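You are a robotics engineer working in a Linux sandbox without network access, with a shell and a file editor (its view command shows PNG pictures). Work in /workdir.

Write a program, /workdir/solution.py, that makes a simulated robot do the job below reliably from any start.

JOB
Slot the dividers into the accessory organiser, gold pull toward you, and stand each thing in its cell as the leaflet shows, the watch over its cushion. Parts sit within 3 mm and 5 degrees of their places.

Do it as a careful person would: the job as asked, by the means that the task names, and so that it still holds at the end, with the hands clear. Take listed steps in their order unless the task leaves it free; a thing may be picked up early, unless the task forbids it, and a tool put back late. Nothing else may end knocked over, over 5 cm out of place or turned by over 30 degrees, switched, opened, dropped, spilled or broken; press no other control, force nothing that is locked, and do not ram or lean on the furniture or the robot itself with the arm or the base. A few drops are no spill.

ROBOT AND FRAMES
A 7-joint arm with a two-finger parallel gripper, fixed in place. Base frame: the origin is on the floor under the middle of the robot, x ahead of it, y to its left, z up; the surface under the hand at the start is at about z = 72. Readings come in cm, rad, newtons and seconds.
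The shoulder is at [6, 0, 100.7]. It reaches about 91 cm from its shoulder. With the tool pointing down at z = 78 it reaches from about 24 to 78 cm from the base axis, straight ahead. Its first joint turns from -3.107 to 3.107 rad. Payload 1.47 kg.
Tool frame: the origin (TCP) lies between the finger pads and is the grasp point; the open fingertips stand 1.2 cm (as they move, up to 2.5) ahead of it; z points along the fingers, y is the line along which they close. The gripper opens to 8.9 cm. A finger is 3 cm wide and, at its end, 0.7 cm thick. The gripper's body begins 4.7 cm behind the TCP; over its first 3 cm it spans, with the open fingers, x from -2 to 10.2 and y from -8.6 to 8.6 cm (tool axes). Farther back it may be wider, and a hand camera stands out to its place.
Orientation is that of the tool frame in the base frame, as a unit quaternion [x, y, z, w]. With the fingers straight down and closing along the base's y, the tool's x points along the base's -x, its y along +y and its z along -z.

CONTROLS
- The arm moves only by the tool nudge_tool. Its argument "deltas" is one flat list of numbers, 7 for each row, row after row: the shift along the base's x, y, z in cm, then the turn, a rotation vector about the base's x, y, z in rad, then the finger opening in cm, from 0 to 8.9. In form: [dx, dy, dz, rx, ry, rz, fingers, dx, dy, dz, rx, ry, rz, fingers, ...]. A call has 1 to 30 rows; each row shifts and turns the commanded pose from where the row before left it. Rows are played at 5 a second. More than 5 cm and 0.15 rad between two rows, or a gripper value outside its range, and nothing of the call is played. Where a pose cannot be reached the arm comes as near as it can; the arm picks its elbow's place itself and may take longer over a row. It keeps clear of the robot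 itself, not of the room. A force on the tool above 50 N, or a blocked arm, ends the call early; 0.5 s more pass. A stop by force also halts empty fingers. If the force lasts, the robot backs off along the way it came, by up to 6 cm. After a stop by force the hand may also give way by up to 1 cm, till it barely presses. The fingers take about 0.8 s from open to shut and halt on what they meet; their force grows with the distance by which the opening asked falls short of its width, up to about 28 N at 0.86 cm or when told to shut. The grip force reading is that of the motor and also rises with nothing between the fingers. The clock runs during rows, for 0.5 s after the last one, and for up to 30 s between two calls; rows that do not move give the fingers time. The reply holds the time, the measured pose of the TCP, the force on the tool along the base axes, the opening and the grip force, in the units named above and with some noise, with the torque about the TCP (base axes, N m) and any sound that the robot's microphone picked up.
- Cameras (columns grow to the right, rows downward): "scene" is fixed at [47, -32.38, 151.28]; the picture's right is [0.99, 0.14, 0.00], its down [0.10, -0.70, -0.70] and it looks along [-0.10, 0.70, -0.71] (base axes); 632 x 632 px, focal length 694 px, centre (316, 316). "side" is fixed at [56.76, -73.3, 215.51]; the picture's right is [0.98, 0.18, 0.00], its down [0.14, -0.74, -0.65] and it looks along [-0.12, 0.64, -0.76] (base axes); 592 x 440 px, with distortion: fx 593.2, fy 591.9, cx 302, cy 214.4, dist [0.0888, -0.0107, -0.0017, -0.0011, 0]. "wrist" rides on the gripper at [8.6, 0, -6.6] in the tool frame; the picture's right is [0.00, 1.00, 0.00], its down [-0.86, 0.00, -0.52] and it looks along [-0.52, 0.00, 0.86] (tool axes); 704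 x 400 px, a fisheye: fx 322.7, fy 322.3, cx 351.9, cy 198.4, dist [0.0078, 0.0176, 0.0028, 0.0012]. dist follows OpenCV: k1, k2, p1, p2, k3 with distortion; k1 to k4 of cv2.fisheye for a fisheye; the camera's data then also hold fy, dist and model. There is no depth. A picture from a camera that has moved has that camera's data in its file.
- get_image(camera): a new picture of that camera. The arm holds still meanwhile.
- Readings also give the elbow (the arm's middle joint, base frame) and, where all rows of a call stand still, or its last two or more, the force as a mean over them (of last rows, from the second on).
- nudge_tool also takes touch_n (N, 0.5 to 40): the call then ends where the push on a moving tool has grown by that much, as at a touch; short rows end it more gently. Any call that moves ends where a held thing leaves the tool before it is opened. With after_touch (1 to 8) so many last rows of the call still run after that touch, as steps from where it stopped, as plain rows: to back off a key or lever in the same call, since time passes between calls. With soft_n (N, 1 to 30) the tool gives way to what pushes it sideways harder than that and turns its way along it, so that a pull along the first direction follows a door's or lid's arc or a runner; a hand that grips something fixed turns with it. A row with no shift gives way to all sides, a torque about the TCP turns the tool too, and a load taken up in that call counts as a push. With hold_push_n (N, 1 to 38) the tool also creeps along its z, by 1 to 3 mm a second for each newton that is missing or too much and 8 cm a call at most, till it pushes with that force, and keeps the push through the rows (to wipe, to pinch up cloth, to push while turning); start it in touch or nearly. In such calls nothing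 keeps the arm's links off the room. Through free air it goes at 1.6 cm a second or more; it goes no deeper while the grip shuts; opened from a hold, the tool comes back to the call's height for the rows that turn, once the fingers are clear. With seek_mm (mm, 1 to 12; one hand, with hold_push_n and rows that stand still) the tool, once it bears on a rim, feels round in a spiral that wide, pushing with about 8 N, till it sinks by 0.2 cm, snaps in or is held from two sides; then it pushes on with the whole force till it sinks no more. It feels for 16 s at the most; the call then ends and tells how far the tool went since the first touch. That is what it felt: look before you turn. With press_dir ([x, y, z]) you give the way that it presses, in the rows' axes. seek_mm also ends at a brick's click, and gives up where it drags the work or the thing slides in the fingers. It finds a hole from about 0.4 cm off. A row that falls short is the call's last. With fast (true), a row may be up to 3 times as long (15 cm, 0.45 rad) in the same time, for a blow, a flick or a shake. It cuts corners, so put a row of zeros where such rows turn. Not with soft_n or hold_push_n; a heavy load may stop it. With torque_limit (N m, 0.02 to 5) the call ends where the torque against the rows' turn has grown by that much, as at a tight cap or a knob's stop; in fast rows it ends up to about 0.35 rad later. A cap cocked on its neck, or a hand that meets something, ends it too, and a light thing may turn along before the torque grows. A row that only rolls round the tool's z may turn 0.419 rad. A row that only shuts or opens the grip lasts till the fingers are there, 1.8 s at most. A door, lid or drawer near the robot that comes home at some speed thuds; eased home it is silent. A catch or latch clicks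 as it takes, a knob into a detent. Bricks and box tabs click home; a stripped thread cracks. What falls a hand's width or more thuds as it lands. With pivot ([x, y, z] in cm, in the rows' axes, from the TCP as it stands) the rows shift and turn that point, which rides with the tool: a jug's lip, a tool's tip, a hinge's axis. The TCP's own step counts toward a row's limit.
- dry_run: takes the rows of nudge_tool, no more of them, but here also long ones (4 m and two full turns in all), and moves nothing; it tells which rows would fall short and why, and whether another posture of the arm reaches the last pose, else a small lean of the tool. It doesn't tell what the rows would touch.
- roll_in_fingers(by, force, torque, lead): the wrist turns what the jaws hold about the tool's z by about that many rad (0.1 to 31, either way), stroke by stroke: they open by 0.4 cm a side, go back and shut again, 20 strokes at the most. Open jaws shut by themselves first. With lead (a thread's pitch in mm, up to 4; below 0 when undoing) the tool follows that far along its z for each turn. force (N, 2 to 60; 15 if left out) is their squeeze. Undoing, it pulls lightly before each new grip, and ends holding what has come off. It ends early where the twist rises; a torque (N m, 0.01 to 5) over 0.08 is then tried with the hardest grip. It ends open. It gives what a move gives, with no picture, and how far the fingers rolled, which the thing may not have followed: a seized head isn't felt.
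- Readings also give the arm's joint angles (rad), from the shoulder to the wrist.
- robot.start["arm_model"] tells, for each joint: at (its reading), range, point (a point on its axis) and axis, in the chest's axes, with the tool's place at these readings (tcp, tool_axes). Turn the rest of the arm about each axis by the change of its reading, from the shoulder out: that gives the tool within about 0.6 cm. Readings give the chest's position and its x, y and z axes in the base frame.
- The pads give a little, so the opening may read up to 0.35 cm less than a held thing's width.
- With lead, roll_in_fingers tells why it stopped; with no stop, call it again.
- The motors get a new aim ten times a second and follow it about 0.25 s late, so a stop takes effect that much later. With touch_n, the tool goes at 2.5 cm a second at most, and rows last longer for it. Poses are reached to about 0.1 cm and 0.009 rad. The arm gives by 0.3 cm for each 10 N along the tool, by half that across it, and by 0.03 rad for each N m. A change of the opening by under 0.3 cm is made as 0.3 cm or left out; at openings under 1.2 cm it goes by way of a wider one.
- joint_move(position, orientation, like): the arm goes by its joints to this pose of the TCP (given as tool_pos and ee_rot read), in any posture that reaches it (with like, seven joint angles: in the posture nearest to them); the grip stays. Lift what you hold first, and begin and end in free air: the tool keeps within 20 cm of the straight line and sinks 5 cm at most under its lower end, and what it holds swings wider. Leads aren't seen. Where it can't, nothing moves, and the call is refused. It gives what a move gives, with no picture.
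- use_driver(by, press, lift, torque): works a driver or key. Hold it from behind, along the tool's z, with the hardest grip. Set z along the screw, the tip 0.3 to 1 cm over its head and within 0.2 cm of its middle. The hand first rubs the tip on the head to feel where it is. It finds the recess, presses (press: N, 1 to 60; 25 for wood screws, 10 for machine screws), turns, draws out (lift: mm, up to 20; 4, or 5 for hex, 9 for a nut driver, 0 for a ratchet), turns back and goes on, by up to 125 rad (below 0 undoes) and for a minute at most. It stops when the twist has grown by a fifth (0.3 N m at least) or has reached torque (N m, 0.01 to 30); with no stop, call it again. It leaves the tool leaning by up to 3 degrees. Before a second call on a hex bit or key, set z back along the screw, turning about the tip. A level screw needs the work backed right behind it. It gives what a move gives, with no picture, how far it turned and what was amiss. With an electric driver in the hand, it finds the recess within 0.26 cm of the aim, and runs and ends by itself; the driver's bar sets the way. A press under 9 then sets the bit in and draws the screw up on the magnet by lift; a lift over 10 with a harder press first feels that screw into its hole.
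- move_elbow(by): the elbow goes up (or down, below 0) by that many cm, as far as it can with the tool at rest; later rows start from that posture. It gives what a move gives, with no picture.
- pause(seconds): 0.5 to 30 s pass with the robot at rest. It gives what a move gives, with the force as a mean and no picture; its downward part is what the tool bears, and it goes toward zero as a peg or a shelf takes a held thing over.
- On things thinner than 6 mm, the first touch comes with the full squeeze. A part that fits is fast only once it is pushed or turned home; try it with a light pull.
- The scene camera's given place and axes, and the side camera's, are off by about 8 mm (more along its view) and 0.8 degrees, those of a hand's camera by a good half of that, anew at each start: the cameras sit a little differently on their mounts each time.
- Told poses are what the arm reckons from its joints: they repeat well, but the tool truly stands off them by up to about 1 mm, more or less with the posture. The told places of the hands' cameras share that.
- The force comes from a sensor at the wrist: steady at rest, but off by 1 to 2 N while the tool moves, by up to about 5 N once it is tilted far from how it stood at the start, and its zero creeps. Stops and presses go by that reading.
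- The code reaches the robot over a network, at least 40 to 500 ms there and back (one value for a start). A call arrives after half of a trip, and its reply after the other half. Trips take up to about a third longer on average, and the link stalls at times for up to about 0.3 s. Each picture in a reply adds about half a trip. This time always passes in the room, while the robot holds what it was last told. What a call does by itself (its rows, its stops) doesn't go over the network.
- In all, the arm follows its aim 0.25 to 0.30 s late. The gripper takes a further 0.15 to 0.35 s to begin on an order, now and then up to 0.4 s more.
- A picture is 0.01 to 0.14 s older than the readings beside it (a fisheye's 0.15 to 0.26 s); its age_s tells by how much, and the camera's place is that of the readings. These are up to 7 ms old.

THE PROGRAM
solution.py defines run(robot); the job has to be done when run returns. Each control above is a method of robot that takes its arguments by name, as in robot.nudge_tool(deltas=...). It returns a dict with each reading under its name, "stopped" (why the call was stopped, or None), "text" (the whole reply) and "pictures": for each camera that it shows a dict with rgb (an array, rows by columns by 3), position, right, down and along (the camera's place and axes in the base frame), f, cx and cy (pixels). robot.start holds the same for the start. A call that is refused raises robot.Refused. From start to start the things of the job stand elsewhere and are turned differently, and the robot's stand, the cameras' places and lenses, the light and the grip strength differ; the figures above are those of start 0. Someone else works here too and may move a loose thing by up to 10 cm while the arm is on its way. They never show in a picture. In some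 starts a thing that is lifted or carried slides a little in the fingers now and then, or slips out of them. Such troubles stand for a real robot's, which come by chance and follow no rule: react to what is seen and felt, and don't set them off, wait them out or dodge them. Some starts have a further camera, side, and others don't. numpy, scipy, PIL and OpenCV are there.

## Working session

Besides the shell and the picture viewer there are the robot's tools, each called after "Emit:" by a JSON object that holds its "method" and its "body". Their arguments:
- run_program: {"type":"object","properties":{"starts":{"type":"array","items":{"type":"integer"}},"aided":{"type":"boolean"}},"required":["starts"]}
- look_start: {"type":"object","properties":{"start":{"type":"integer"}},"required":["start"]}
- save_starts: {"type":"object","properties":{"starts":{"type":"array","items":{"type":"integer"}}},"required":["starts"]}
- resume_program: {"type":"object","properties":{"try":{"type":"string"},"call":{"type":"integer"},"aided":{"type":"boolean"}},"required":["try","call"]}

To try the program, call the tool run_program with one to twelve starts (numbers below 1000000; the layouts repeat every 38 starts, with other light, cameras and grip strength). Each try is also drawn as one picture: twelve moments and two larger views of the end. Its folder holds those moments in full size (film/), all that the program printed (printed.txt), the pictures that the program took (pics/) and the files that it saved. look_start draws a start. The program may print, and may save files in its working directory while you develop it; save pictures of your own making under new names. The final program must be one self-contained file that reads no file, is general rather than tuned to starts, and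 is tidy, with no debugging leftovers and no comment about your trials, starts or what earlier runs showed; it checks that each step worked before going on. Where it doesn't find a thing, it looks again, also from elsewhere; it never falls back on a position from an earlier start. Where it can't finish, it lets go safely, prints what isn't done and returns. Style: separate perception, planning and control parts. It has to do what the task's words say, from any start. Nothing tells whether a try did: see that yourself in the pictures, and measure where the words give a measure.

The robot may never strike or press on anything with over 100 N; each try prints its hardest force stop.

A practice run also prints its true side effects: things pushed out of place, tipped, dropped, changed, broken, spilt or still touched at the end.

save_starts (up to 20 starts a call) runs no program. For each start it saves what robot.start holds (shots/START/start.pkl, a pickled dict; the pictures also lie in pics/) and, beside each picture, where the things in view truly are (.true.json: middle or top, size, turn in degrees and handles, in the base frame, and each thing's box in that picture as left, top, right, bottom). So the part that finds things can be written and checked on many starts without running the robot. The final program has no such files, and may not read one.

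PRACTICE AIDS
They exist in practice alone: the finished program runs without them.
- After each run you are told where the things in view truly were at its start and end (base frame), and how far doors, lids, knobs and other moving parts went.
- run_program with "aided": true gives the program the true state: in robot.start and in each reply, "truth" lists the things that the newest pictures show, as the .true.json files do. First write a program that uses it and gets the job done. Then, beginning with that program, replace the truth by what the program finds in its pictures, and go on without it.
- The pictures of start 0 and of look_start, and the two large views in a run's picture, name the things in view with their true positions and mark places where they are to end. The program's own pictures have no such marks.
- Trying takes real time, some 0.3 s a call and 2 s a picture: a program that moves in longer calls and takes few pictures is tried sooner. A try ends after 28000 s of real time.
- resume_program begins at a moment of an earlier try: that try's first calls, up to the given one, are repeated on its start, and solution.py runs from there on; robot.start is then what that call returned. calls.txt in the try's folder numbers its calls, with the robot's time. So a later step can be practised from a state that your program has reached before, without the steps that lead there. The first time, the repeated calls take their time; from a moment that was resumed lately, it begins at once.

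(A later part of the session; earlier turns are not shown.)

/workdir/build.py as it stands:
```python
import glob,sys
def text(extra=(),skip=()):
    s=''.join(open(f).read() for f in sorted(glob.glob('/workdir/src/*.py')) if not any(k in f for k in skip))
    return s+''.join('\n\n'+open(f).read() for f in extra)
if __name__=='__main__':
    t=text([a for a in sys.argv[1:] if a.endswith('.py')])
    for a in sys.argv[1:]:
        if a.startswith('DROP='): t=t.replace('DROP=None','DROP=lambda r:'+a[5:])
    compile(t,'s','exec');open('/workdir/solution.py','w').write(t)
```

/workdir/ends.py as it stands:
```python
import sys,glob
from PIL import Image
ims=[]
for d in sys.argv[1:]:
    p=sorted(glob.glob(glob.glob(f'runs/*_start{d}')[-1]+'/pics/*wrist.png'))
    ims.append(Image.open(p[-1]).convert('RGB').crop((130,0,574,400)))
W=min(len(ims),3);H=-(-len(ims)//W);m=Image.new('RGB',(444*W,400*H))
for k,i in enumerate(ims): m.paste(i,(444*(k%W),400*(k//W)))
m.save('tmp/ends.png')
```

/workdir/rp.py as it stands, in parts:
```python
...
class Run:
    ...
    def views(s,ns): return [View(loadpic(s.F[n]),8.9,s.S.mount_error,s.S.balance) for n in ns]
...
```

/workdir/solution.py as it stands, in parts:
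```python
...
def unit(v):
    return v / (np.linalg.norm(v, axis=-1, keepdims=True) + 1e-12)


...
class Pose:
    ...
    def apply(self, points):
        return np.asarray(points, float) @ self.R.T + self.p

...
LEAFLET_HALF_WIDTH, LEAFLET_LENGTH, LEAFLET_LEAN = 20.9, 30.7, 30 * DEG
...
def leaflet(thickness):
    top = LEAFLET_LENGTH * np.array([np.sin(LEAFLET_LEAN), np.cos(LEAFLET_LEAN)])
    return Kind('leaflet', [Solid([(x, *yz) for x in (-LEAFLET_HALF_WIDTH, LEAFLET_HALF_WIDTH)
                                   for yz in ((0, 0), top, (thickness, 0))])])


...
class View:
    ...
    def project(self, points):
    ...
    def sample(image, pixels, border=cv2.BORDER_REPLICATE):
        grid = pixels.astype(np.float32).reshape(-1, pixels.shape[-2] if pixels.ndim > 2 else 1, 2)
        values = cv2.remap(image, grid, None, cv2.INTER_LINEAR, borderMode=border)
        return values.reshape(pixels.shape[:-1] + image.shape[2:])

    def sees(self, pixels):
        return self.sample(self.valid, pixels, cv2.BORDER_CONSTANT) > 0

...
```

```bash
cd /workdir && sed -n '1,119p' src/d_*.py; sed -n '1,135p' src/e_*.py; cat src/g_*.py src/j_*.py
```

```text
@dataclass(eq=False)
class Body:
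    """A kind of part at a pose."""
    kind: Kind
    pose: Pose
    score: float = 0.0
    seen: float = 0.0  # how many whole outlines the score rests on

    @property
    def middle(self):
        return self.pose.apply(self.kind.middle)

    @property
    def skin(self):
        return self.pose.apply(self.kind.skin)

    def hides(self, eye, points, grow=0.1):
        hidden = np.zeros(len(points), bool)
        sight = unit(points - eye)
        offset = self.middle - eye
        near = np.linalg.norm(np.cross(sight, offset), axis=1) < self.kind.reach + grow
        if near.any():
            local_eye, local = self.pose.local(eye), self.pose.local(points[near])
            hidden[near] = np.any([s.crossed(local_eye, local, grow) for s in self.kind.solids], 0)
        return hidden


def outline(kind, eye, spacing):
    """The visible edges of a kind from an eye in its own frame.

    Gives points, tangents, each point's solid (-1 on a mark), whether it is a ridge, and a weight.
    The tangents of a solid's edge run so that tangent x line of sight points out of it.
    """
    rows = []
    for index, solid in enumerate(kind.solids):
        sight = unit(solid.points - eye)
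        ahead = unit(unit(sight).mean(0))
        right = unit(np.cross(X if abs(ahead[0]) < 0.7 else Y, ahead))
        flat = sight @ np.stack([right, np.cross(ahead, right)], 1) / np.maximum(sight @ ahead, 0.05)[:, None]
        ring = cv2.convexHull(flat.astype(np.float32), returnPoints=False).ravel()
        lengths = np.linalg.norm(np.roll(sight[ring], -1, 0) - sight[ring], axis=1) + 1e-9
        points, tangents = resample(solid.points[ring], int(np.clip(lengths.sum() / spacing, 12, 160)), lengths)
        keep = np.ones(len(points), bool)
        beside = points + 0.06 * unit(np.cross(tangents, points - eye))
        beyond = eye + 3 * (beside - eye)
        for other in kind.solids:
            if other is not solid:
                keep &= ~(other.crossed(eye, beyond) if other.material == solid.material
                          else other.crossed(eye, beside))
        rows.append(np.column_stack([points, tangents, np.tile([index, 0, 1], (len(points), 1))])[keep])
    if kind.bore and not 0 <= eye[2] <= kind.height:
        for z in (0, kind.height):
            ring = circle(kind.bore, z)[::-1 if eye[2] < 0 else 1]
            count = int(np.clip(2 * np.pi * kind.bore / np.linalg.norm(eye) / spacing, 12, 120))
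            points, tangents = resample(ring, count)
            through = eye + (points - eye) * (kind.height - z - eye[2]) / (z - eye[2])
            keep = np.linalg.norm(through[:, :2], axis=1) < kind.bore
            rows.append(np.column_stack([points, tangents, np.tile([0, 0, 1], (len(points), 1))])[keep])
    for mark in kind.marks:
        length = np.linalg.norm(np.roll(mark.path, -1, 0) - mark.path, axis=1).sum()
        count = int(np.clip(length / np.linalg.norm(mark.path[0] - eye) / spacing, 8, 120))
        points, tangents = resample(mark.path, count)
        front = points + 0.3 * unit(eye - points)
        keep = ~np.any([s.crossed(eye, front, -0.02) for s in kind.solids], 0)
        if not mark.ridge:
            across = 0.12 * unit(np.cross(tangents, points - eye))
            for side in (-1, 1):
                keep &= np.any([s.crossed(eye, eye + 3 * (points + side * across - eye)) for s in kind.solids], 0)
        rows.append(np.column_stack([points, tangents, np.tile([-1, mark.ridge, mark.weight], (count, 1))])[keep])
    table = np.vstack(rows)
    return table[:, :3], table[:, 3:6], table[:, 6].astype(int), table[:, 7] > 0, table[:, 8]


class EdgeScan:
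    """How well the pictures support each edge point of a body, at a row of sideways offsets."""

    CONTRAST = np.array([1.0, 1.6, 1.6], np.float32)

    def __init__(self, body, views, blockers, step, span, spacing):
        self.step, self.span = step, span
        self.seen = 0.0
        scans = [s for s in (self._scan(body, v, blockers, spacing) for v in views) if s is not None]
        self.count = sum(len(s[0]) for s in scans)
        if scans:
            self.support, self.sharp, self.motion, self.weight, marked = (np.concatenate(c) for c in zip(*scans))
            # Marks often do not show, so they can add to a score but hardly take from it.
            self.chance, self.whole = 0.15 * self.weight[marked].sum(), self.weight @ np.where(marked, 0.3, 1.0)

    def _scan(self, body, view, blockers, spacing):
        pose, kind = body.pose, body.kind
        if unit(body.middle - view.eye) @ view.camera.R[:, 2] < 0.2 and kind.reach < 10:
            return None
        points, tangents, solid, ridge, weight = outline(kind, pose.local(view.eye), spacing / view.focal[0])
        points, tangents = pose.apply(points), tangents @ pose.R.T
        pixels = view.project(points)
        keep = view.sees(pixels)
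        for blocker in blockers:
            if keep.any():
                keep[keep] = ~blocker.hides(view.eye, points[keep] + 0.35 * unit(view.eye - points[keep]))
        if keep.sum() < 3:
            return None
        self.seen += keep.mean()
        points, tangents, pixels = points[keep], tangents[keep], pixels[keep]
        solid, ridge, weight = solid[keep], ridge[keep], weight[keep]
        slope = (view.project(points[:, None] + 0.01 * np.eye(3)) - pixels[:, None]) / 0.01
        along = unit(np.einsum('ni,nij->nj', tangents, slope))
        normal = np.stack([along[:, 1], -along[:, 0]], 1)
        push = np.einsum('nij,nj->ni', slope, normal)
        motion = np.hstack([push, np.cross(points - body.middle, push)]) / self.step

        offsets = np.arange(-self.span - 3, self.span + 4) * self.step
        line = pixels[:, None] + offsets[:, None] * normal[:, None]
        image = view.colours(0.5 * self.step)
        colour = sum(view.sample(image, line + k * along[:, None]) for k in (-1.3, 0, 1.3)) / 3

        def at(values, shift):
            return values[:, 3 + shift:values.shape[1] - 3 + shift]


class Plan:
    """A square grid of spots on a level plane."""

    def __init__(self, frame, half, pitch):
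        self.frame, self.pitch = frame, pitch
        self.xs, self.ys = (np.arange(-h, h + pitch / 2, pitch) for h in half)
        self.local = np.stack(np.meshgrid(self.xs, self.ys, 0.0), -1)[:, :, 0]

    def points(self, height=0.0):
        return self.frame.apply(self.local + height * Z)

    def look_up(self, view, image, height=0.0):
        """An image's values at the spots, and which of them the view shows."""
        pixels = view.project(self.points(height))
        return view.sample(image, pixels), view.sees(pixels)

    def stamp(self, half, yaw, radius):
        """A turned rectangle as a mask with this grid's pitch."""
        steps = np.arange(-int(radius / self.pitch), int(radius / self.pitch) + 1) * self.pitch
        spots = np.stack(np.meshgrid(steps, steps), -1) @ turn(yaw * Z)[:2, :2]
        return np.clip((half - np.abs(spots)).min(-1) / self.pitch + 0.5, 0, 1).astype(np.float32)


def find_board(views, shoulder, table_height):
    """The felt board: a blue oblong amid wood. Its +y side is the one away from the robot."""
    plan = Plan(Pose(p=(*shoulder[:2], table_height + BOARD_THICKNESS)), (120, 120), 1.0)
    blue, seen = np.zeros((2, *plan.local.shape[:2]), np.float32)
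    within_reach = np.linalg.norm(plan.local, axis=2) < 90
    for view in views:
        colour, shown = plan.look_up(view, view.colours(1.0))
        blueness = colour[..., 2] - colour[..., 1]
        if (shown & within_reach).sum() > 500:
            low, high = np.percentile(blueness[shown & within_reach], (10, 90))
            blue += shown * np.tanh(3 * (blueness - (low + high) / 2) / (high - low + 0.1))
            seen += shown
    blue /= np.maximum(seen, 1)
    best = Body(BOARD, plan.frame, -1.0)
    for yaw in np.arange(0, 180, 1.5) * DEG:
        inner, edge, outer = (plan.stamp(BOARD_HALF + grow, yaw, 53) for grow in (-4.0, -0.5, 3.0))
        kernel = inner / inner.sum() + (edge - inner) / (edge - inner).sum() - 2 * (outer - edge) / (outer - edge).sum()
        match = cv2.filter2D(blue, -1, kernel / 4, borderType=cv2.BORDER_CONSTANT) * within_reach
        if match.max() > best.score:
            centre = plan.points()[np.unravel_index(match.argmax(), match.shape)]
            away = turn(yaw * Z)[:, 1] @ (centre - shoulder) > 0
            best = Body(BOARD, Pose.flat(*centre, yaw if away else yaw - np.pi), float(match.max()))
    return best


def felt_colour(views, board):
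    plan = Plan(board.pose, FELT_HALF, 1.0)
    return np.median(np.vstack([colour[shown] for colour, shown in (plan.look_up(v, v.colours()) for v in views)]), 0)


def find_leaflet(views, cloud, board):
    """The leaflet's stand behind the board: its plane from the cloud of spots, its ends from its edges."""
    spots = board.pose.local(cloud) + BOARD_THICKNESS * Z
    foot = spots[:, 1] - spots[:, 2] * np.tan(LEAFLET_LEAN)
    raised = (spots[:, 2] > 3) & (spots[:, 2] < 26) & (np.abs(spots[:, 0]) < 50) & (foot > 10) & (foot < 40)
    if raised.sum() < 20:
        return None
    counts, edges = np.histogram(foot[raised], 30, (10, 40))
    line = (0.0, edges[counts.argmax()] + 0.5)
    for slack in (1.5, 1.0, 0.6, 0.6):
        on_sheet = raised & (np.abs(foot - np.polyval(line, spots[:, 0])) < slack)
        line = np.polyfit(spots[on_sheet, 0], foot[on_sheet], 1)
    guesses = [Body(LEAFLET_SHEET, board.pose @ Pose.flat(x, np.polyval(line, x), -BOARD_THICKNESS, np.arctan(line[0])))
               for x in np.percentile(spots[on_sheet, 0], (2, 98)).mean() + np.arange(-4, 5, 2)]
    best = max((fit_body(g, views, freedom_of(g, 0.7, 0, 0, 0.01)) for g in guesses), key=lambda b: b.score)
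    return Body(LEAFLET_STAND, best.pose, best.score)


def ground_under(board, points, margin=0.0):
    """The height of the board or of the table under points."""
    on_board = np.all(np.abs(board.pose.local(points)[..., :2]) < BOARD_HALF + margin, -1)
    return board.pose.p[2] - BOARD_THICKNESS * ~on_board


def depth_in_ground(board, body):
    corners = body.pose.apply(body.kind.points)
    return (ground_under(board, corners, -0.3) - corners[:, 2]).max()


@dataclass
class Spot:
    """Where a part may be, going by colour alone."""
    strength: float
    pose: Pose
    lying: bool = False


@cache
def stencils(kind, lying, pitch):
    """For each turn about the vertical, weights that are positive on a kind's cross-section and negative around it."""
    reach = pitch * np.ceil(kind.reach / pitch + 5)
    grid, found = Plan(Pose(), (reach, reach), pitch), []
    cut = Pose(turn(np.pi / 2 * X), kind.middle[2] * Y) if lying else Pose(p=-0.9 * Z)
    for yaw in np.arange(0, 180, 2.0) * DEG if kind.symmetry == 2 else [0.0]:
        points = (Pose.flat(0, 0, 0, yaw) @ cut).local(grid.local)
        away = np.min([s.distance(points) for s in kind.solids if s.material == kind.solids[0].material], 0)
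        if kind.bore:
            away = np.maximum(away, kind.bore - np.linalg.norm(points[..., :2], axis=-1))
        inside, around = away < 0.1, (away > 0.9) & (away < 1.9)
        found.append((yaw, (inside / inside.sum() - around / around.sum()).astype(np.float32)))
    return found


class Finder:
    """Finds parts anywhere on the table: likely spots by colour in all views at once, then fits of their edges."""

    def __init__(self, views, board, tray=None):
        """Once the organiser is known, parts may also have fallen into it or onto each other."""
        self.views, self.board, self.tray = views, board, tray
        self.plan = Plan(board.pose @ Pose(p=(5, 5, 0)), (65, 33), 0.4)
        self._pixels = {}

    def sighted(self, view, points):
        """The pixels of points in a view, and which of the points it shows."""
        pixels = view.project(points).astype(np.float32)
        shown = view.sees(pixels)
        if self.tray:
            shown[shown] = ~self.tray.hides(view.eye, points[shown])
        return pixels, shown

    def evidence(self, material, height):
        """For each spot of a level slice, how well the views agree that the material is there."""
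        if height not in self._pixels:
            self._pixels[height] = [self.sighted(view, self.plan.points(height)) for view in self.views]
        total = sum(np.log(v.sample(v.likeness(material), p) + 0.15) * shown
                    for v, (p, shown) in zip(self.views, self._pixels[height]))
        return np.exp((total + 0.7 * np.log(0.15)) / (sum(shown for _, shown in self._pixels[height]) + 0.7))

    def spots(self, kind, height, lying, count, taken=()):
        """The spots and turns at which a slice looks most like the kind's cross-section."""


# ======================================================================================
# Planning
# ======================================================================================

def pointing_down(heading):
    """Tool orientation with the fingers straight down and the camera on the heading's side."""
    return turn(heading * Z) @ np.diag([1.0, -1, -1])


def lean_and_heading(R):
    lean = swing(-Z, R[:, 2])
    upright = turn(-lean) @ R
    return lean, np.arctan2(upright[1, 0], upright[0, 0])


class Kinematics:
    """Which tool poses the arm reaches with its elbow up, and the straight ways between them."""

    def __init__(self, start):
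        model = start['arm_model']
        chest = Pose(np.array(start['chest axes']).T, start['chest position'])
        self.zero = np.array(model['at'])
        self.axes, self.points = np.array(model['axis']) @ chest.R.T, chest.apply(model['point'])
        self.tool = chest @ Pose(np.array(model['tool_axes']).T, model['tcp'])
        self.shoulder = self.points[1]
        self.low, self.high = (np.array(model['range']) + (0.2, -0.2)).T
        self.low[3:6], self.high[4] = (0.55, -1.4, 0.05), 1.4  # keep off the stretched elbow and the straight wrist

    def bearing(self, point):
        return np.arctan2(point[1] - self.shoulder[1], point[0] - self.shoulder[0])

    def inward(self, point):
        return unit((self.shoulder - point) * (1, 1, 0))

    def forward(self, joints):
        R, p = np.tile(np.eye(3), (len(joints), 1, 1)), np.zeros((len(joints), 3))
        axes, points = [], []
        for axis, point, angle in zip(self.axes, self.points, (joints - self.zero).T):
            axes.append(R @ axis)
            points.append(R @ point + p)
            R = R @ Rotation.from_rotvec(np.outer(angle, axis)).as_matrix()
            p = points[-1] - R @ point
        return R @ self.tool.R, R @ self.tool.p + p, np.stack(axes, 1), np.stack(points, 1)

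    def solve(self, poses):
        """Joint angles for tool poses, and which of the poses are reached."""
        goal_R, goal_p = np.array([q.R for q in poses]), np.array([q.p for q in poses])
        joints = np.tile([0, 0, 0, 1.5, 0, 1.4, 0.0], (len(poses), 1))
        joints[:, 0] = self.bearing((goal_p - 20 * goal_R[:, :, 2]).T)
        joints[:, 6] = wrap(joints[:, 0] - np.arctan2(goal_R[:, 1, 0] + goal_R[:, 0, 1],
                                                      goal_R[:, 0, 0] - goal_R[:, 1, 1]))
        free = [0, 1, 3, 4, 5, 6]
        for _ in range(16):
            R, p, axes, points = self.forward(joints)
            error = np.hstack([(goal_p - p) / 30, Rotation.from_matrix(goal_R @ R.transpose(0, 2, 1)).as_rotvec()])
            slope = np.concatenate([np.cross(axes, p[:, None] - points) / 30, axes], 2)[:, free]
            damped = slope @ slope.transpose(0, 2, 1) + 2e-3 * np.eye(6)
            step = np.linalg.solve(damped, slope @ error[..., None])[..., 0]
            joints[:, free] += step / np.maximum(np.abs(step).max(1, keepdims=True) / 0.4, 1)
        joints[:, 6] = wrap(joints[:, 6])
        off_base = np.linalg.norm(goal_p[:, :2] - self.shoulder[:2], axis=1) > 20
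        return joints, (np.abs(error).max(1) < 3e-3) & off_base & np.all((joints > self.low) & (joints < self.high), 1)

    def reaches(self, poses):
        return self.solve(poses)[1]

    def line(self, a, b, step=4.5, angle=0.14):
        """Poses from a on to b, turning the way that keeps the last joint within its range."""
        (lean_a, heading_a), (lean_b, heading_b) = lean_and_heading(a.R), lean_and_heading(b.R)
        spin = wrap(heading_b - heading_a)
        if abs(spin) > 0.3:
            bearing_a, bearing_b = self.bearing(a.p - 20 * a.R[:, 2]), self.bearing(b.p - 20 * b.R[:, 2])
            spin = wrap(bearing_b - bearing_a) - wrap(bearing_b - heading_b) + wrap(bearing_a - heading_a)
        count = int(np.ceil(max(np.linalg.norm(b.p - a.p) / step,
                                np.hypot(spin, np.linalg.norm(lean_b - lean_a)) / angle, 1)))
        while True:
            poses = [Pose(turn(lean_a + t * (lean_b - lean_a)) @ pointing_down(heading_a + t * spin),
                          a.p + t * (b.p - a.p))
                     for t in np.arange(1, count + 1) / count]
            if all(q.gap_to(r)[1] <= angle + 0.005 for q, r in zip([a] + poses, poses)):
                return poses
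            count += 1


# ======================================================================================
# Control
# ======================================================================================

class Trouble(Exception):
    """A step did not go as planned."""


class Impasse(Trouble):
    """No way is known to do a step."""


class Arm:
    """The robot's controls in terms of tool poses."""

    def __init__(self, robot, kinematics):
        self.robot, self.kinematics = robot, kinematics
        self.reading, self.asked = robot.start, FULL_OPENING
        self.aim = self.pose  # where the rows have put the commanded pose

    @property
    def pose(self):
        return Pose(Rotation.from_quat(self.reading['ee_rot']).as_matrix(), self.reading['tool_pos'])

    @property
    def opening(self):
        return self.reading['width']

    @property
    def wrench(self):
        return np.r_[self.reading['contact_force'], self.reading['moment']]

    def note(self, reading):
        """Take in a reply. The tool scatters a little about its aim, so small misses count only in part."""
        self.reading = reading
        distance, angle = self.aim.gap_to(self.pose)
        share = 1.0 if reading['stopped'] or distance > 0.3 or angle > 0.02 else 0.3
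        turned = self.aim.turned(share * turn_vector(self.pose.R @ self.aim.R.T))
        self.aim = turned.shifted(share * (self.pose.p - self.aim.p))

    def follow(self, poses, rest=0, **options):
        """Go through the poses and rest for some rows. Tells whether nothing stopped the arm."""
        poses = list(poses) + [poses[-1] if poses else self.aim] * rest
        for k in range(0, len(poses), 30):
            stops = [self.aim, *poses[k:k + 30]]
            rows = [[*(b.p - a.p), *turn_vector(b.R @ a.R.T), self.asked] for a, b in itertools.pairwise(stops)]
            try:
                reading = self.robot.nudge_tool(deltas=np.ravel(rows).tolist(), **options)
            except self.robot.Refused:
                return False
            self.aim = stops[-1]
            if reading['stopped'] or k + 30 >= len(poses):
                self.note(reading)
                return not reading['stopped']

    def go(self, goal, step=2.0, rest=0):
        return self.follow(self.kinematics.line(self.aim, goal, step), rest)

    def feel(self, goal, step, push):
        """Go straight to a pose unless something is touched. Tells whether nothing was."""
        return self.follow(self.kinematics.line(self.aim, goal, step), touch_n=push)

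    def is_at(self, goal, slack=0.25):
        distance, angle = self.pose.gap_to(goal)
        return distance < slack and angle < slack / 8

    def grip(self, opening):
        opening = float(np.clip(opening, 0, FULL_OPENING))
        if opening != self.asked:
            self.asked = opening
            self.follow([], 1)

    def tidy_posture(self):
        """Bring the elbow back up if it has wandered, since the plans count on that posture."""
        joints, reached = self.kinematics.solve([self.pose])
        if reached[0] and np.abs(joints[0] - self.reading['joint angles'])[[2, 6]].max() > 0.3:
            try:
                self.note(self.robot.joint_move(position=self.reading['tool_pos'], orientation=self.reading['ee_rot'],
                                                like=joints[0].tolist()))
            except self.robot.Refused:
                return
            self.follow([], 2)

    def picture(self):
        return self.robot.get_image(camera='wrist')['pictures']['wrist']
```

```bash
cd /workdir && python3 build.py && awk 'length>120' solution.py | wc -l && cat > tmp/leaf.py <<'E'
import sys;sys.path.insert(0,'/workdir')
from rp import *
out=[]
for st in (160,161,162,163,166,167,170,171,173,175,180,182):
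    r=Run(st);L=r.S.leaflet.pose
    u,v=np.meshgrid(np.linspace(-21,21,440),np.linspace(30.7,0,322))
    P=L.apply(np.stack([u,v*np.sin(LEAFLET_LEAN),v*np.cos(LEAFLET_LEAN)],-1));n=L.R@(0,-np.cos(LEAFLET_LEAN),np.sin(LEAFLET_LEAN))
    best=np.zeros(u.shape);im=np.zeros((*u.shape,3),'u1')
    for V in r.views(r.N[:12]):
        px=V.project(P);d=V.eye-P;q=(unit(d)@n)/np.linalg.norm(d,axis=-1)**2*V.sees(px)
        m=q>best;im[m]=V.sample(V.rgb,px)[m];best=np.maximum(best,q)
    out.append(np.clip(im*(220/np.percentile(im,90)),0,255).astype('u1'))
cv2.imwrite('tmp/a.png',np.vstack([np.hstack(out[k:k+3]) for k in range(0,12,3)])[:,:,::-1])
E
time python3 tmp/leaf.py
```

```text
0
real	1m18.745s
user	1m38.328s
sys	0m3.603s
```

View /workdir/tmp/a.png

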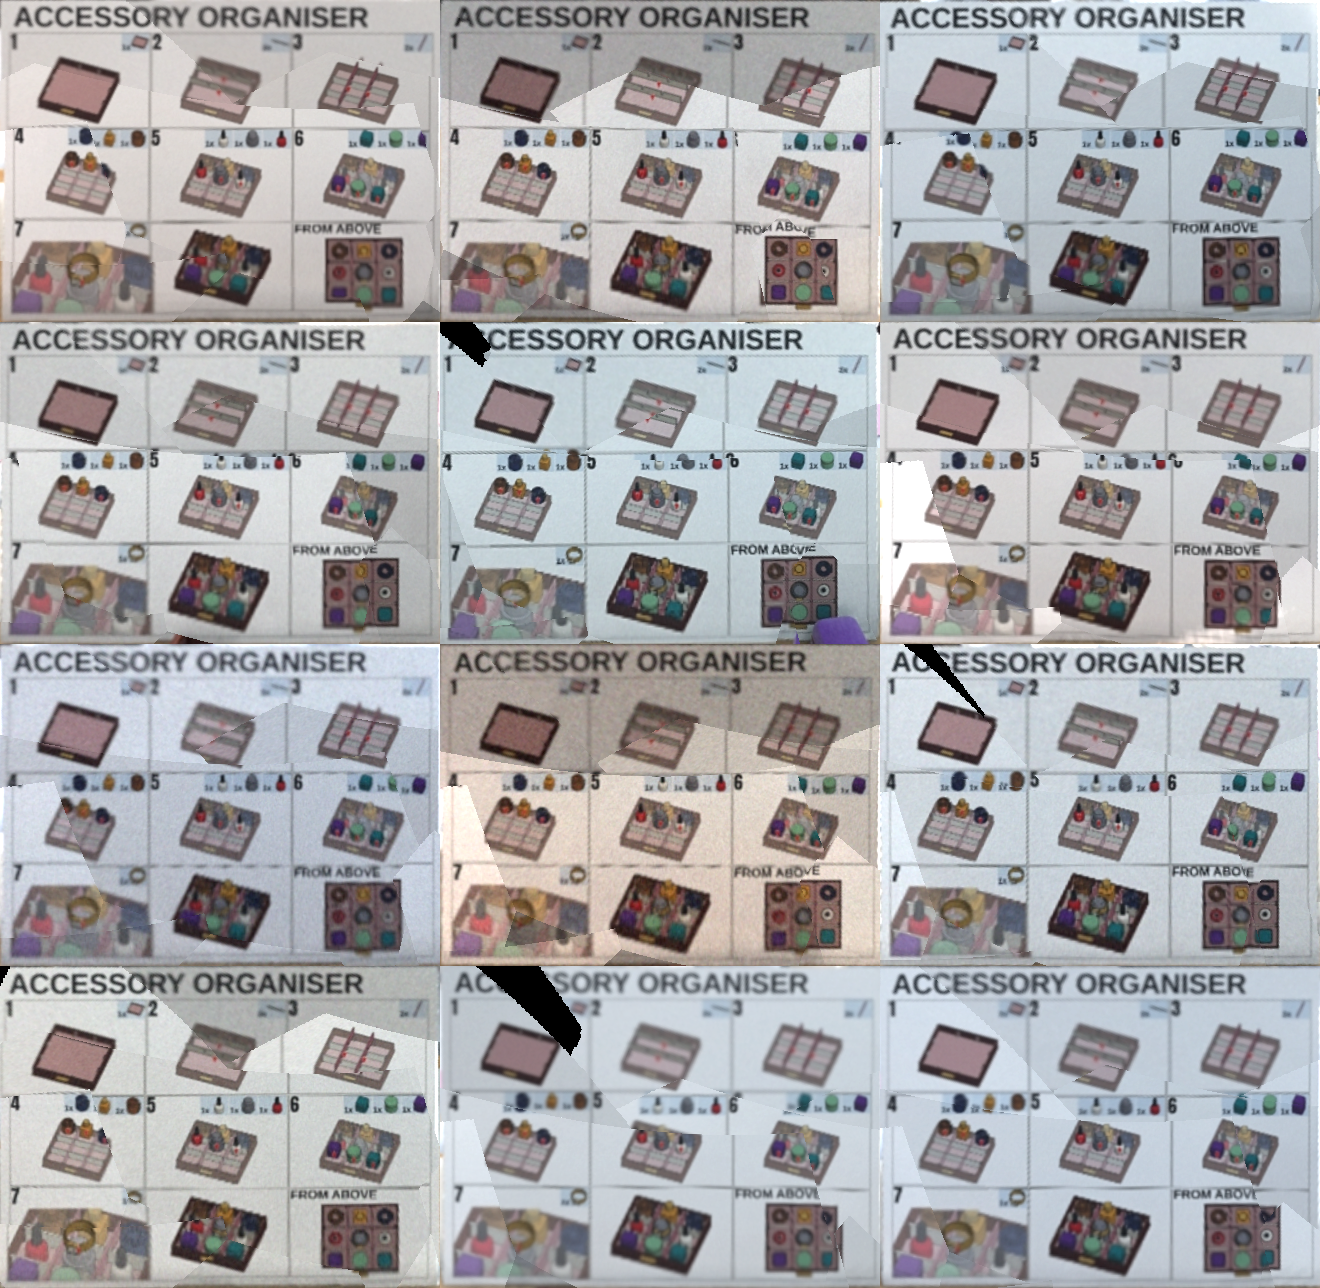

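Emit:
{"method": "run_program", "body": {"starts": [190,193,202,203,206,207,210,212]}}

```text
start 190: the program ran to its end; ended at 1363 s after 627 calls; force stops 0; side effects: none; picture: runs/031_start190/film.png
truly, at the start (base frame, cm): accessory organiser middle [35.7, 53.8, 75.0], turned 44.0 degrees; long divider middle [5.3, 59.0, 74.4], turned -45.0 degrees; short divider middle [9.9, 63.6, 74.4], turned -45.0 degrees; long divider middle [14.5, 68.2, 74.4], turned -45.0 degrees; short divider middle [19.1, 72.8, 74.4], turned -45.0 degrees; coiled tan belt middle [48.7, 22.6, 74.9], turned -124.0 degrees; amber scent bottle middle [43.0, 36.0, 76.5], turned 10.0 degrees; coiled navy belt middle [62.6, 22.2, 74.9], turned -40.0 degrees; red nail varnish middle [39.2, 16.5, 76.5], turned 7.0 degrees; watch cushion middle [52.0, 7.6, 75.9], turned 62.0 degrees; white nail varnish middle [64.5, 33.2, 76.5], turned 161.0 degrees; purple ring case middle [64.4, 13.1, 74.7], turned -159.0 degrees; green balm pot middle [32.7, 20.6, 74.9], turned 86.0 degrees; teal ring case middle [63.4, 41.8, 74.7], turned 5.0 degrees; gold bangle watch middle [45.2, 11.2, 73.8], turned -54.0 degrees
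truly, at the end (base frame, cm): accessory organiser middle [31.0, 47.7, 75.0], turned -45.0 degrees; long divider middle [29.2, 46.0, 75.7], turned 135.0 degrees; short divider middle [33.8, 45.7, 75.7], turned -135.0 degrees; long divider middle [33.6, 50.3, 75.7], turned 135.0 degrees; short divider middle [28.9, 50.6, 75.7], turned -135.0 degrees; coiled tan belt middle [30.8, 57.4, 76.2], turned -44.0 degrees; amber scent bottle middle [35.7, 52.5, 77.8], turned -45.0 degrees; coiled navy belt middle [40.7, 47.6, 76.2], turned -43.0 degrees; red nail varnish middle [26.5, 53.0, 77.8], turned -8.0 degrees; watch cushion middle [31.3, 48.2, 77.2], turned 92.0 degrees; white nail varnish middle [36.5, 43.2, 77.8], turned 176.0 degrees; purple ring case middle [22.1, 48.6, 76.5], turned -135.0 degrees; green balm pot middle [27.1, 43.8, 76.5], turned 41.0 degrees; teal ring case middle [32.0, 38.8, 76.5], turned 135.0 degrees; gold bangle watch middle [31.2, 48.1, 78.3], turned -42.0 degrees
purple ring case: it slipped out of the fingers
Everything is in its place.

start 193: the program ran to its end; ended at 1382 s after 642 calls; force stops 0; side effects: none; picture: runs/031_start193/film.png
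truly, at the start (base frame, cm): accessory organiser middle [26.8, 44.4, 75.0], turned -132.0 degrees; long divider middle [-1.8, 59.0, 74.4], turned -45.0 degrees; short divider middle [2.8, 63.6, 74.4], turned -45.0 degrees; long divider middle [7.4, 68.2, 74.4], turned -45.0 degrees; short divider middle [12.0, 72.8, 74.4], turned -45.0 degrees; coiled tan belt middle [40.4, 8.4, 74.9], turned -145.0 degrees; amber scent bottle middle [60.2, 29.1, 76.5], turned -2.0 degrees; coiled navy belt middle [52.6, 40.9, 74.9], turned 38.0 degrees; red nail varnish middle [59.9, 47.5, 75.6], turned 121.0 degrees; watch cushion middle [38.2, 28.2, 75.9], turned 174.0 degrees; white nail varnish middle [49.4, -0.1, 75.6], turned 175.0 degrees; purple ring case middle [56.0, 10.3, 74.3], turned -60.0 degrees; green balm pot middle [51.5, 25.8, 75.2], turned -60.0 degrees; teal ring case middle [57.6, 21.3, 75.2], turned -51.0 degrees; gold bangle watch middle [37.7, 16.8, 73.8], turned -45.0 degrees; blue felt board middle [25.1, 46.3, 73.0], turned -45.0 degrees
truly, at the end (base frame, cm): accessory organiser middle [25.2, 46.6, 75.0], turned -45.0 degrees; long divider middle [23.5, 44.8, 75.7], turned 135.0 degrees; short divider middle [28.1, 44.6, 75.7], turned -135.0 degrees; long divider middle [27.8, 49.3, 75.7], turned 135.0 degrees; short divider middle [23.2, 49.5, 75.7], turned -135.0 degrees; coiled tan belt middle [25.1, 56.4, 76.2], turned -45.0 degrees; amber scent bottle middle [30.0, 51.4, 77.8], turned -135.0 degrees; coiled navy belt middle [35.0, 46.6, 76.2], turned -45.0 degrees; red nail varnish middle [20.6, 52.0, 77.8], turned 63.0 degrees; watch cushion middle [25.7, 47.1, 77.2], turned 174.0 degrees; white nail varnish middle [30.7, 42.1, 77.8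], turned -158.0 degrees; purple ring case middle [16.3, 47.6, 76.5], turned -45.0 degrees; green balm pot middle [21.3, 42.7, 76.5], turned -15.0 degrees; teal ring case middle [26.3, 37.8, 76.5], turned -135.0 degrees; gold bangle watch middle [25.5, 46.9, 78.3], turned -45.0 degrees; blue felt board middle [25.1, 46.3, 73.0], turned -45.0 degrees
red varnish: it slipped out of the fingers
teal ring case: it slipped out of the fingers
Everything is in its place.

start 202: the program ran to its end; ended at 1200 s after 665 calls; force stops 0; side effects: none; picture: runs/031_start202/film.png
truly, at the start (base frame, cm): accessory organiser middle [26.4, 50.0, 75.0], turned 41.0 degrees; long divider middle [-1.5, 60.0, 74.4], turned -45.0 degrees; short divider middle [3.1, 64.6, 74.4], turned -45.0 degrees; long divider middle [7.7, 69.1, 74.4], turned -45.0 degrees; short divider middle [12.3, 73.7, 74.4], turned -45.0 degrees; coiled tan belt middle [57.6, 15.0, 74.6], turned -19.0 degrees; amber scent bottle middle [53.6, 39.5, 76.5], turned 59.0 degrees; coiled navy belt middle [35.0, 27.0, 74.9], turned -68.0 degrees; red nail varnish middle [50.7, 4.1, 75.6], turned -137.0 degrees; watch cushion middle [21.9, 23.5, 75.4], turned -37.0 degrees; white nail varnish middle [32.8, 11.9, 75.6], turned 116.0 degrees; purple ring case middle [45.1, 12.5, 75.2], turned -146.0 degrees; green balm pot middle [45.0, 42.6, 75.2], turned 19.0 degrees; teal ring case middle [37.2, 18.5, 75.2], turned -69.0 degrees; gold bangle watch middle [57.6, 26.8, 73.8], turned 108.0 degrees; blue felt board middle [25.3, 47.2, 73.0], turned -45.0 degrees
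truly, at the end (base frame, cm): accessory organiser middle [25.0, 48.3, 75.0], turned -45.0 degrees; long divider middle [23.3, 46.6, 75.7], turned -45.0 degrees; short divider middle [28.0, 46.3, 75.7], turned -135.0 degrees; long divider middle [27.7, 51.0, 75.7], turned -45.0 degrees; short divider middle [23.0, 51.3, 75.7], turned -135.0 degrees; coiled tan belt middle [24.8, 58.1, 76.2], turned -44.0 degrees; amber scent bottle middle [29.7, 53.2, 77.8], turned -45.0 degrees; coiled navy belt middle [34.8, 48.2, 76.2], turned -43.0 degrees; red nail varnish middle [20.5, 53.7, 77.8], turned -91.0 degrees; watch cushion middle [25.4, 48.8, 77.2], turned 115.0 degrees; white nail varnish middle [30.4, 43.8, 77.8], turned 132.0 degrees; purple ring case middle [16.1, 49.2, 76.5], turned -135.0 degrees; green balm pot middle [21.1, 44.3, 76.5], turned 19.0 degrees; teal ring case middle [26.1, 39.4, 76.5], turned -135.0 degrees; gold bangle watch middle [25.3, 48.7, 78.3], turned -45.0 degrees; blue felt board middle [25.4, 47.2, 73.0], turned -45.0 degrees
short divider: it does not go into its slots
long divider: the organiser has moved
Everything is in its place.

start 203: the program ran to its end; ended at 1124 s after 582 calls; force stops 0; side effects: none; picture: runs/031_start203/film.png
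truly, at the start (base frame, cm): accessory organiser middle [48.0, 18.5, 75.0], turned 21.0 degrees; long divider middle [37.5, 44.4, 74.4], turned -90.0 degrees; short divider middle [44.0, 44.4, 74.4], turned -90.0 degrees; long divider middle [50.5, 44.4, 74.4], turned -90.0 degrees; short divider middle [57.0, 44.4, 74.4], turned -90.0 degrees; coiled tan belt middle [47.1, -20.3, 74.9], turned -135.0 degrees; amber scent bottle middle [43.3, -12.8, 76.5], turned -161.0 degrees; coiled navy belt middle [29.4, 0.0, 74.5], turned 180.0 degrees; red nail varnish middle [50.5, -9.4, 76.5], turned 101.0 degrees; watch cushion middle [32.7, -13.1, 75.9], turned -73.0 degrees; white nail varnish middle [44.1, -35.4, 75.6], turned 146.0 degrees; purple ring case middle [55.6, -25.7, 75.2], turned 27.0 degrees; green balm pot middle [43.3, -1.7, 75.2], turned 8.0 degrees; teal ring case middle [51.4, -0.6, 75.2], turned -47.0 degrees; gold bangle watch middle [65.6, -20.6, 73.5], turned 68.0 degrees; blue felt board middle [47.5, 16.4, 73.0], turned -90.0 degrees
truly, at the end (base frame, cm): accessory organiser middle [48.1, 18.1, 75.0], turned -90.0 degrees; long divider middle [51.8, 18.1, 75.7], turned -90.0 degrees; short divider middle [48.8, 21.6, 75.7], turned 180.0 degrees; long divider middle [45.6, 18.1, 75.7], turned 90.0 degrees; short divider middle [48.8, 14.6, 75.7], turned -180.0 degrees; coiled tan belt middle [54.9, 25.0, 76.2], turned -89.0 degrees; amber scent bottle middle [54.8, 18.1, 77.8], turned -90.0 degrees; coiled navy belt middle [55.0, 11.2, 76.2], turned -88.0 degrees; red nail varnish middle [48.6, 25.2, 77.8], turned 116.0 degrees; watch cushion middle [48.7, 18.1, 77.2], turned -58.0 degrees; white nail varnish middle [48.7, 11.1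, 77.8], turned -169.0 degrees; purple ring case middle [42.6, 25.0, 76.5], turned 90.0 degrees; green balm pot middle [42.6, 18.0, 76.5], turned -37.0 degrees; teal ring case middle [42.5, 11.2, 76.5], turned 0.0 degrees; gold bangle watch middle [48.7, 18.2, 78.3], turned -89.0 degrees; blue felt board middle [47.5, 16.4, 73.0], turned -90.0 degrees
organiser: it has moved
Everything is in its place.

start 206: the program ran to its end; ended at 938 s after 498 calls; force stops 0; side effects: none; picture: runs/031_start206/film.png
truly, at the start (base frame, cm): accessory organiser middle [45.3, 23.6, 75.0], turned 78.0 degrees; long divider middle [35.5, 48.0, 74.4], turned -90.0 degrees; short divider middle [42.0, 48.0, 74.4], turned -90.0 degrees; long divider middle [48.5, 48.0, 74.4], turned -90.0 degrees; short divider middle [55.0, 48.0, 74.4], turned -90.0 degrees; coiled tan belt middle [63.5, -10.6, 74.6], turned -130.0 degrees; amber scent bottle middle [41.5, -20.2, 76.5], turned -177.0 degrees; coiled navy belt middle [29.8, 1.0, 74.9], turned 148.0 degrees; red nail varnish middle [54.8, -22.4, 76.5], turned -86.0 degrees; watch cushion middle [28.0, -25.3, 75.5], turned -64.0 degrees; white nail varnish middle [49.5, -5.1, 76.5], turned 114.0 degrees; purple ring case middle [63.1, 5.1, 75.0], turned -65.0 degrees; green balm pot middle [48.9, -22.1, 75.2], turned 10.0 degrees; teal ring case middle [53.6, -14.9, 75.2], turned 108.0 degrees; gold bangle watch middle [31.9, -16.2, 73.8], turned -122.0 degrees
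truly, at the end (base frame, cm): accessory organiser middle [44.9, 19.8, 75.0], turned -90.0 degrees; long divider middle [42.5, 19.8, 75.7], turned 90.0 degrees; short divider middle [45.6, 16.3, 75.7], turned 180.0 degrees; long divider middle [48.7, 19.8, 75.7], turned -90.0 degrees; short divider middle [45.6, 23.3, 75.7], turned -180.0 degrees; coiled tan belt middle [51.8, 26.8, 76.2], turned -90.0 degrees; amber scent bottle middle [51.7, 19.7, 77.8], turned -90.0 degrees; coiled navy belt middle [51.7, 12.7, 76.2], turned -90.0 degrees; red nail varnish middle [45.6, 26.7, 77.8], turned -56.0 degrees; watch cushion middle [45.5, 19.8, 77.2], turned -18.0 degrees; white nail varnish middle [45.5, 12.7, 77.8], turned 114.0 degrees; purple ring case middle [39.4, 26.9, 76.5], turned 90.0 degrees; green balm pot middle [39.4, 19.8, 76.5], turned 40.0 degrees; teal ring case middle [39.4, 12.8, 76.5], turned 0.0 degrees; gold bangle watch middle [45.3, 19.9, 78.3], turned -89.0 degrees
Everything is in its place.

start 207: the program ran to its end; ended at 1017 s after 520 calls; force stops 0; side effects: none; picture: runs/031_start207/film.png
truly, at the start (base frame, cm): accessory organiser middle [41.4, 5.9, 75.0], turned 47.0 degrees; long divider middle [35.5, 33.0, 74.4], turned -90.0 degrees; short divider middle [42.0, 33.0, 74.4], turned -90.0 degrees; long divider middle [48.5, 33.0, 74.4], turned -90.0 degrees; short divider middle [55.0, 33.0, 74.4], turned -90.0 degrees; coiled tan belt middle [41.8, -40.6, 74.6], turned -35.0 degrees; amber scent bottle middle [48.9, -32.4, 76.5], turned -10.0 degrees; coiled navy belt middle [41.9, -15.2, 74.9], turned 75.0 degrees; red nail varnish middle [56.4, -13.8, 76.5], turned 1.0 degrees; watch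 cushion middle [33.7, -33.1, 75.9], turned -90.0 degrees; white nail varnish middle [27.0, -35.8, 75.6], turned 33.0 degrees; purple ring case middle [63.8, -8.6, 74.8], turned 107.0 degrees; green balm pot middle [44.9, -25.5, 75.2], turned 151.0 degrees; teal ring case middle [61.1, -28.8, 75.2], turned 145.0 degrees; gold bangle watch middle [29.0, -25.0, 73.8], turned 46.0 degrees; blue felt board middle [45.5, 5.0, 73.0], turned -90.0 degrees
truly, at the end (base frame, cm): accessory organiser middle [46.0, 5.2, 75.0], turned -90.0 degrees; long divider middle [43.6, 5.2, 75.7], turned -90.0 degrees; short divider middle [46.6, 1.7, 75.7], turned 179.0 degrees; long divider middle [49.8, 5.2, 75.7], turned -90.0 degrees; short divider middle [46.7, 8.7, 75.7], turned 180.0 degrees; coiled tan belt middle [52.9, 12.2, 76.2], turned -90.0 degrees; amber scent bottle middle [52.9, 5.1, 77.8], turned 90.0 degrees; coiled navy belt middle [52.8, -1.6, 76.2], turned -90.0 degrees; red nail varnish middle [46.7, 12.2, 77.8], turned 16.0 degrees; watch cushion middle [46.7, 5.2, 77.2], turned -45.0 degrees; white nail varnish middle [46.6, -1.9, 77.8], turned 94.0 degrees; purple ring case middle [40.5, 12.2, 76.5], turned 180.0 degrees; green balm pot middle [40.6, 5.2, 76.5], turned -179.0 degrees; teal ring case middle [40.5, -1.8, 76.5], turned -90.0 degrees; gold bangle watch middle [46.6, 5.2, 78.3], turned -92.0 degrees
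Everything is in its place.

start 210: the program ran to its end; ended at 1112 s after 567 calls; force stops 0; side effects: none; picture: runs/031_start210/film.png
truly, at the start (base frame, cm): accessory organiser middle [48.2, 9.3, 75.0], turned -9.0 degrees; long divider middle [34.3, 38.1, 74.4], turned -88.0 degrees; short divider middle [40.8, 38.3, 74.4], turned -88.0 degrees; long divider middle [47.3, 38.4, 74.4], turned -88.0 degrees; short divider middle [53.8, 38.6, 74.4], turned -88.0 degrees; coiled tan belt middle [48.4, -33.2, 74.9], turned -68.0 degrees; amber scent bottle middle [51.7, -8.1, 76.5], turned -180.0 degrees; coiled navy belt middle [27.4, -7.3, 74.5], turned -56.0 degrees; red nail varnish middle [60.4, -28.1, 76.5], turned 53.0 degrees; watch cushion middle [41.1, -32.8, 75.9], turned 84.0 degrees; white nail varnish middle [43.7, -19.1, 76.5], turned -161.0 degrees; purple ring case middle [59.8, -6.6, 75.2], turned -41.0 degrees; green balm pot middle [51.0, -20.9, 75.2], turned 102.0 degrees; teal ring case middle [62.0, -18.0, 75.2], turned -3.0 degrees; gold bangle watch middle [33.8, -19.7, 73.8], turned -88.0 degrees; blue felt board middle [45.1, 10.4, 73.0], turned -88.0 degrees
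truly, at the end (base frame, cm): accessory organiser middle [45.6, 11.2, 75.0], turned -88.0 degrees; long divider middle [43.1, 11.1, 75.7], turned -88.0 degrees; short divider middle [46.2, 14.7, 75.7], turned -178.0 degrees; long divider middle [49.3, 11.3, 75.7], turned 92.0 degrees; short divider middle [46.3, 7.7, 75.7], turned -178.0 degrees; coiled tan belt middle [52.2, 18.4, 76.2], turned -87.0 degrees; amber scent bottle middle [52.4, 11.5, 77.8], turned -178.0 degrees; coiled navy belt middle [52.6, 4.4, 76.2], turned -88.0 degrees; red nail varnish middle [45.9, 18.2, 77.8], turned 83.0 degrees; watch cushion middle [46.3, 11.1, 77.2], turned 130.0 degrees; white nail varnish middle [46.4, 4.3, 77.8], turned -130.0 degrees; purple ring case middle [39.7, 18.0, 76.5], turned 2.0 degrees; green balm pot middle [40.0, 10.9, 76.5], turned 133.0 degrees; teal ring case middle [40.3, 3.9, 76.5], turned -88.0 degrees; gold bangle watch middle [46.0, 11.2, 78.3], turned -90.0 degrees; blue felt board middle [45.1, 10.4, 73.0], turned -88.0 degrees
scent bottle: it has moved
Everything is in its place.

start 212: the program ran to its end; ended at 1053 s after 551 calls; force stops 0; side effects: none; picture: runs/031_start212/film.png
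truly, at the start (base frame, cm): accessory organiser middle [29.7, 47.1, 75.0], turned 41.0 degrees; long divider middle [5.8, 55.8, 74.4], turned -45.0 degrees; short divider middle [10.4, 60.4, 74.4], turned -45.0 degrees; long divider middle [15.0, 65.0, 74.4], turned -45.0 degrees; short divider middle [19.7, 69.6, 74.4], turned -45.0 degrees; coiled tan belt middle [36.2, 18.2, 74.9], turned 83.0 degrees; amber scent bottle middle [49.0, 16.6, 76.5], turned -73.0 degrees; coiled navy belt middle [60.2, -3.3, 74.0], turned 173.0 degrees; red nail varnish middle [56.5, 21.5, 76.5], turned 79.0 degrees; watch cushion middle [39.7, 10.5, 75.6], turned -153.0 degrees; white nail varnish middle [64.7, 15.9, 76.5], turned -121.0 degrees; purple ring case middle [63.3, 7.7, 74.7], turned -117.0 degrees; green balm pot middle [50.1, 33.7, 75.2], turned -119.0 degrees; teal ring case middle [58.9, 28.8, 75.2], turned -132.0 degrees; gold bangle watch middle [45.2, 23.8, 73.8], turned -36.0 degrees; blue felt board middle [32.7, 43.0, 73.0], turned -45.0 degrees
truly, at the end (base frame, cm): accessory organiser middle [33.1, 43.2, 75.0], turned -46.0 degrees; long divider middle [35.8, 45.8, 75.7], turned -46.0 degrees; short divider middle [31.1, 46.1, 75.7], turned -136.0 degrees; long divider middle [31.3, 41.4, 75.7], turned -46.0 degrees; short divider middle [36.0, 41.0, 75.7], turned -136.0 degrees; coiled tan belt middle [33.2, 52.9, 76.2], turned -46.0 degrees; amber scent bottle middle [38.0, 47.7, 77.8], turned 44.0 degrees; coiled navy belt middle [42.8, 42.9, 76.2], turned -46.0 degrees; red nail varnish middle [28.6, 48.6, 77.8], turned 92.0 degrees; watch cushion middle [33.7, 43.6, 77.2], turned -139.0 degrees; white nail varnish middle [38.4, 38.6,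 77.8], turned -92.0 degrees; purple ring case middle [24.4, 44.4, 76.5], turned -46.0 degrees; green balm pot middle [29.3, 39.3, 76.5], turned -150.0 degrees; teal ring case middle [34.1, 34.2, 76.5], turned -46.0 degrees; gold bangle watch middle [33.5, 43.4, 78.3], turned -46.0 degrees; blue felt board middle [32.7, 43.0, 73.0], turned -45.0 degrees
Everything is in its place.
```

```bash
cd /workdir && cmp solution.py runs/031_start190/solution.py && python3 chk.py <<'E'
190 31.0 47.7 75.0 -45 29.2 46.0 75.7 135 33.8 45.7 75.7 -135 33.6 50.3 75.7 135 28.9 50.6 75.7 -135 30.8 57.4 76.2 -44 35.7 52.5 77.8 -45 40.7 47.6 76.2 -43 26.5 53.0 77.8 -8 31.3 48.2 77.2 92 36.5 43.2 77.8 176 22.1 48.6 76.5 -135 27.1 43.8 76.5 41 32.0 38.8 76.5 135 31.2 48.1 78.3 -42 -45
193 25.2 46.6 75.0 -45 23.5 44.8 75.7 135 28.1 44.6 75.7 -135 27.8 49.3 75.7 135 23.2 49.5 75.7 -135 25.1 56.4 76.2 -45 30.0 51.4 77.8 -135 35.0 46.6 76.2 -45 20.6 52.0 77.8 63 25.7 47.1 77.2 174 30.7 42.1 77.8 -158 16.3 47.6 76.5 -45 21.3 42.7 76.5 -15 26.3 37.8 76.5 -135 25.5 46.9 78.3 -45 -45
202 25.0 48.3 75.0 -45 23.3 46.6 75.7 -45 28.0 46.3 75.7 -135 27.7 51.0 75.7 -45 23.0 51.3 75.7 -135 24.8 58.1 76.2 -44 29.7 53.2 77.8 -45 34.8 48.2 76.2 -43 20.5 53.7 77.8 -91 25.4 48.8 77.2 115 30.4 43.8 77.8 132 16.1 49.2 76.5 -135 21.1 44.3 76.5 19 26.1 39.4 76.5 -135 25.3 48.7 78.3 -45 -45
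203 48.1 18.1 75.0 -90 51.8 18.1 75.7 -90 48.8 21.6 75.7 180 45.6 18.1 75.7 90 48.8 14.6 75.7 -180 54.9 25.0 76.2 -89 54.8 18.1 77.8 -90 55.0 11.2 76.2 -88 48.6 25.2 77.8 116 48.7 18.1 77.2 -58 48.7 11.1 77.8 -169 42.6 25.0 76.5 90 42.6 18.0 76.5 -37 42.5 11.2 76.5 0 48.7 18.2 78.3 -89 -90
206 44.9 19.8 75.0 -90 42.5 19.8 75.7 90 45.6 16.3 75.7 180 48.7 19.8 75.7 -90 45.6 23.3 75.7 -180 51.8 26.8 76.2 -90 51.7 19.7 77.8 -90 51.7 12.7 76.2 -90 45.6 26.7 77.8 -56 45.5 19.8 77.2 -18 45.5 12.7 77.8 114 39.4 26.9 76.5 90 39.4 19.8 76.5 40 39.4 12.8 76.5 0 45.3 19.9 78.3 -89 -90
207 46.0 5.2 75.0 -90 43.6 5.2 75.7 -90 46.6 1.7 75.7 179 49.8 5.2 75.7 -90 46.7 8.7 75.7 180 52.9 12.2 76.2 -90 52.9 5.1 77.8 90 52.8 -1.6 76.2 -90 46.7 12.2 77.8 16 46.7 5.2 77.2 -45 46.6 -1.9 77.8 94 40.5 12.2 76.5 180 40.6 5.2 76.5 -179 40.5 -1.8 76.5 -90 46.6 5.2 78.3 -92 -90
210 45.6 11.2 75.0 -88 43.1 11.1 75.7 -88 46.2 14.7 75.7 -178 49.3 11.3 75.7 92 46.3 7.7 75.7 -178 52.2 18.4 76.2 -87 52.4 11.5 77.8 -178 52.6 4.4 76.2 -88 45.9 18.2 77.8 83 46.3 11.1 77.2 130 46.4 4.3 77.8 -130 39.7 18.0 76.5 2 40.0 10.9 76.5 133 40.3 3.9 76.5 -88 46.0 11.2 78.3 -90 -88
212 33.1 43.2 75.0 -46 35.8 45.8 75.7 -46 31.1 46.1 75.7 -136 31.3 41.4 75.7 -46 36.0 41.0 75.7 -136 33.2 52.9 76.2 -46 38.0 47.7 77.8 44 42.8 42.9 76.2 -46 28.6 48.6 77.8 92 33.7 43.6 77.2 -139 38.4 38.6 77.8 -92 24.4 44.4 76.5 -46 29.3 39.3 76.5 -150 34.1 34.2 76.5 -46 33.5 43.4 78.3 -46 -45
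E
python3 ends.py 190 193 202 203 206 207 210 212; cp -r src tmp/src_031
```

```text
190 tray-board yaw 0.0 worst cushion 0.16 cm dz 0.0 yaw 3.0 []
193 tray-board yaw 0.0 worst red 0.11 cm dz 0.0 yaw 0.0 []
202 tray-board yaw 0.0 worst scent 0.15 cm dz 0.0 yaw 2.0 []
203 tray-board yaw 0.0 worst watch 0.22 cm dz 0.0 yaw 2.0 ['watch 0.22']
206 tray-board yaw 0.0 worst red 0.11 cm dz 0.0 yaw 1.0 []
207 tray-board yaw 0.0 worst navy 0.21 cm dz 0.0 yaw 2.0 ['navy 0.21', 'watch 0.20']
210 tray-board yaw 0.0 worst cushion 0.13 cm dz 0.0 yaw 2.0 []
212 tray-board yaw -1.0 worst scent 0.26 cm dz 0.0 yaw 0.0 ['scent 0.26', 'pot 0.20']
```

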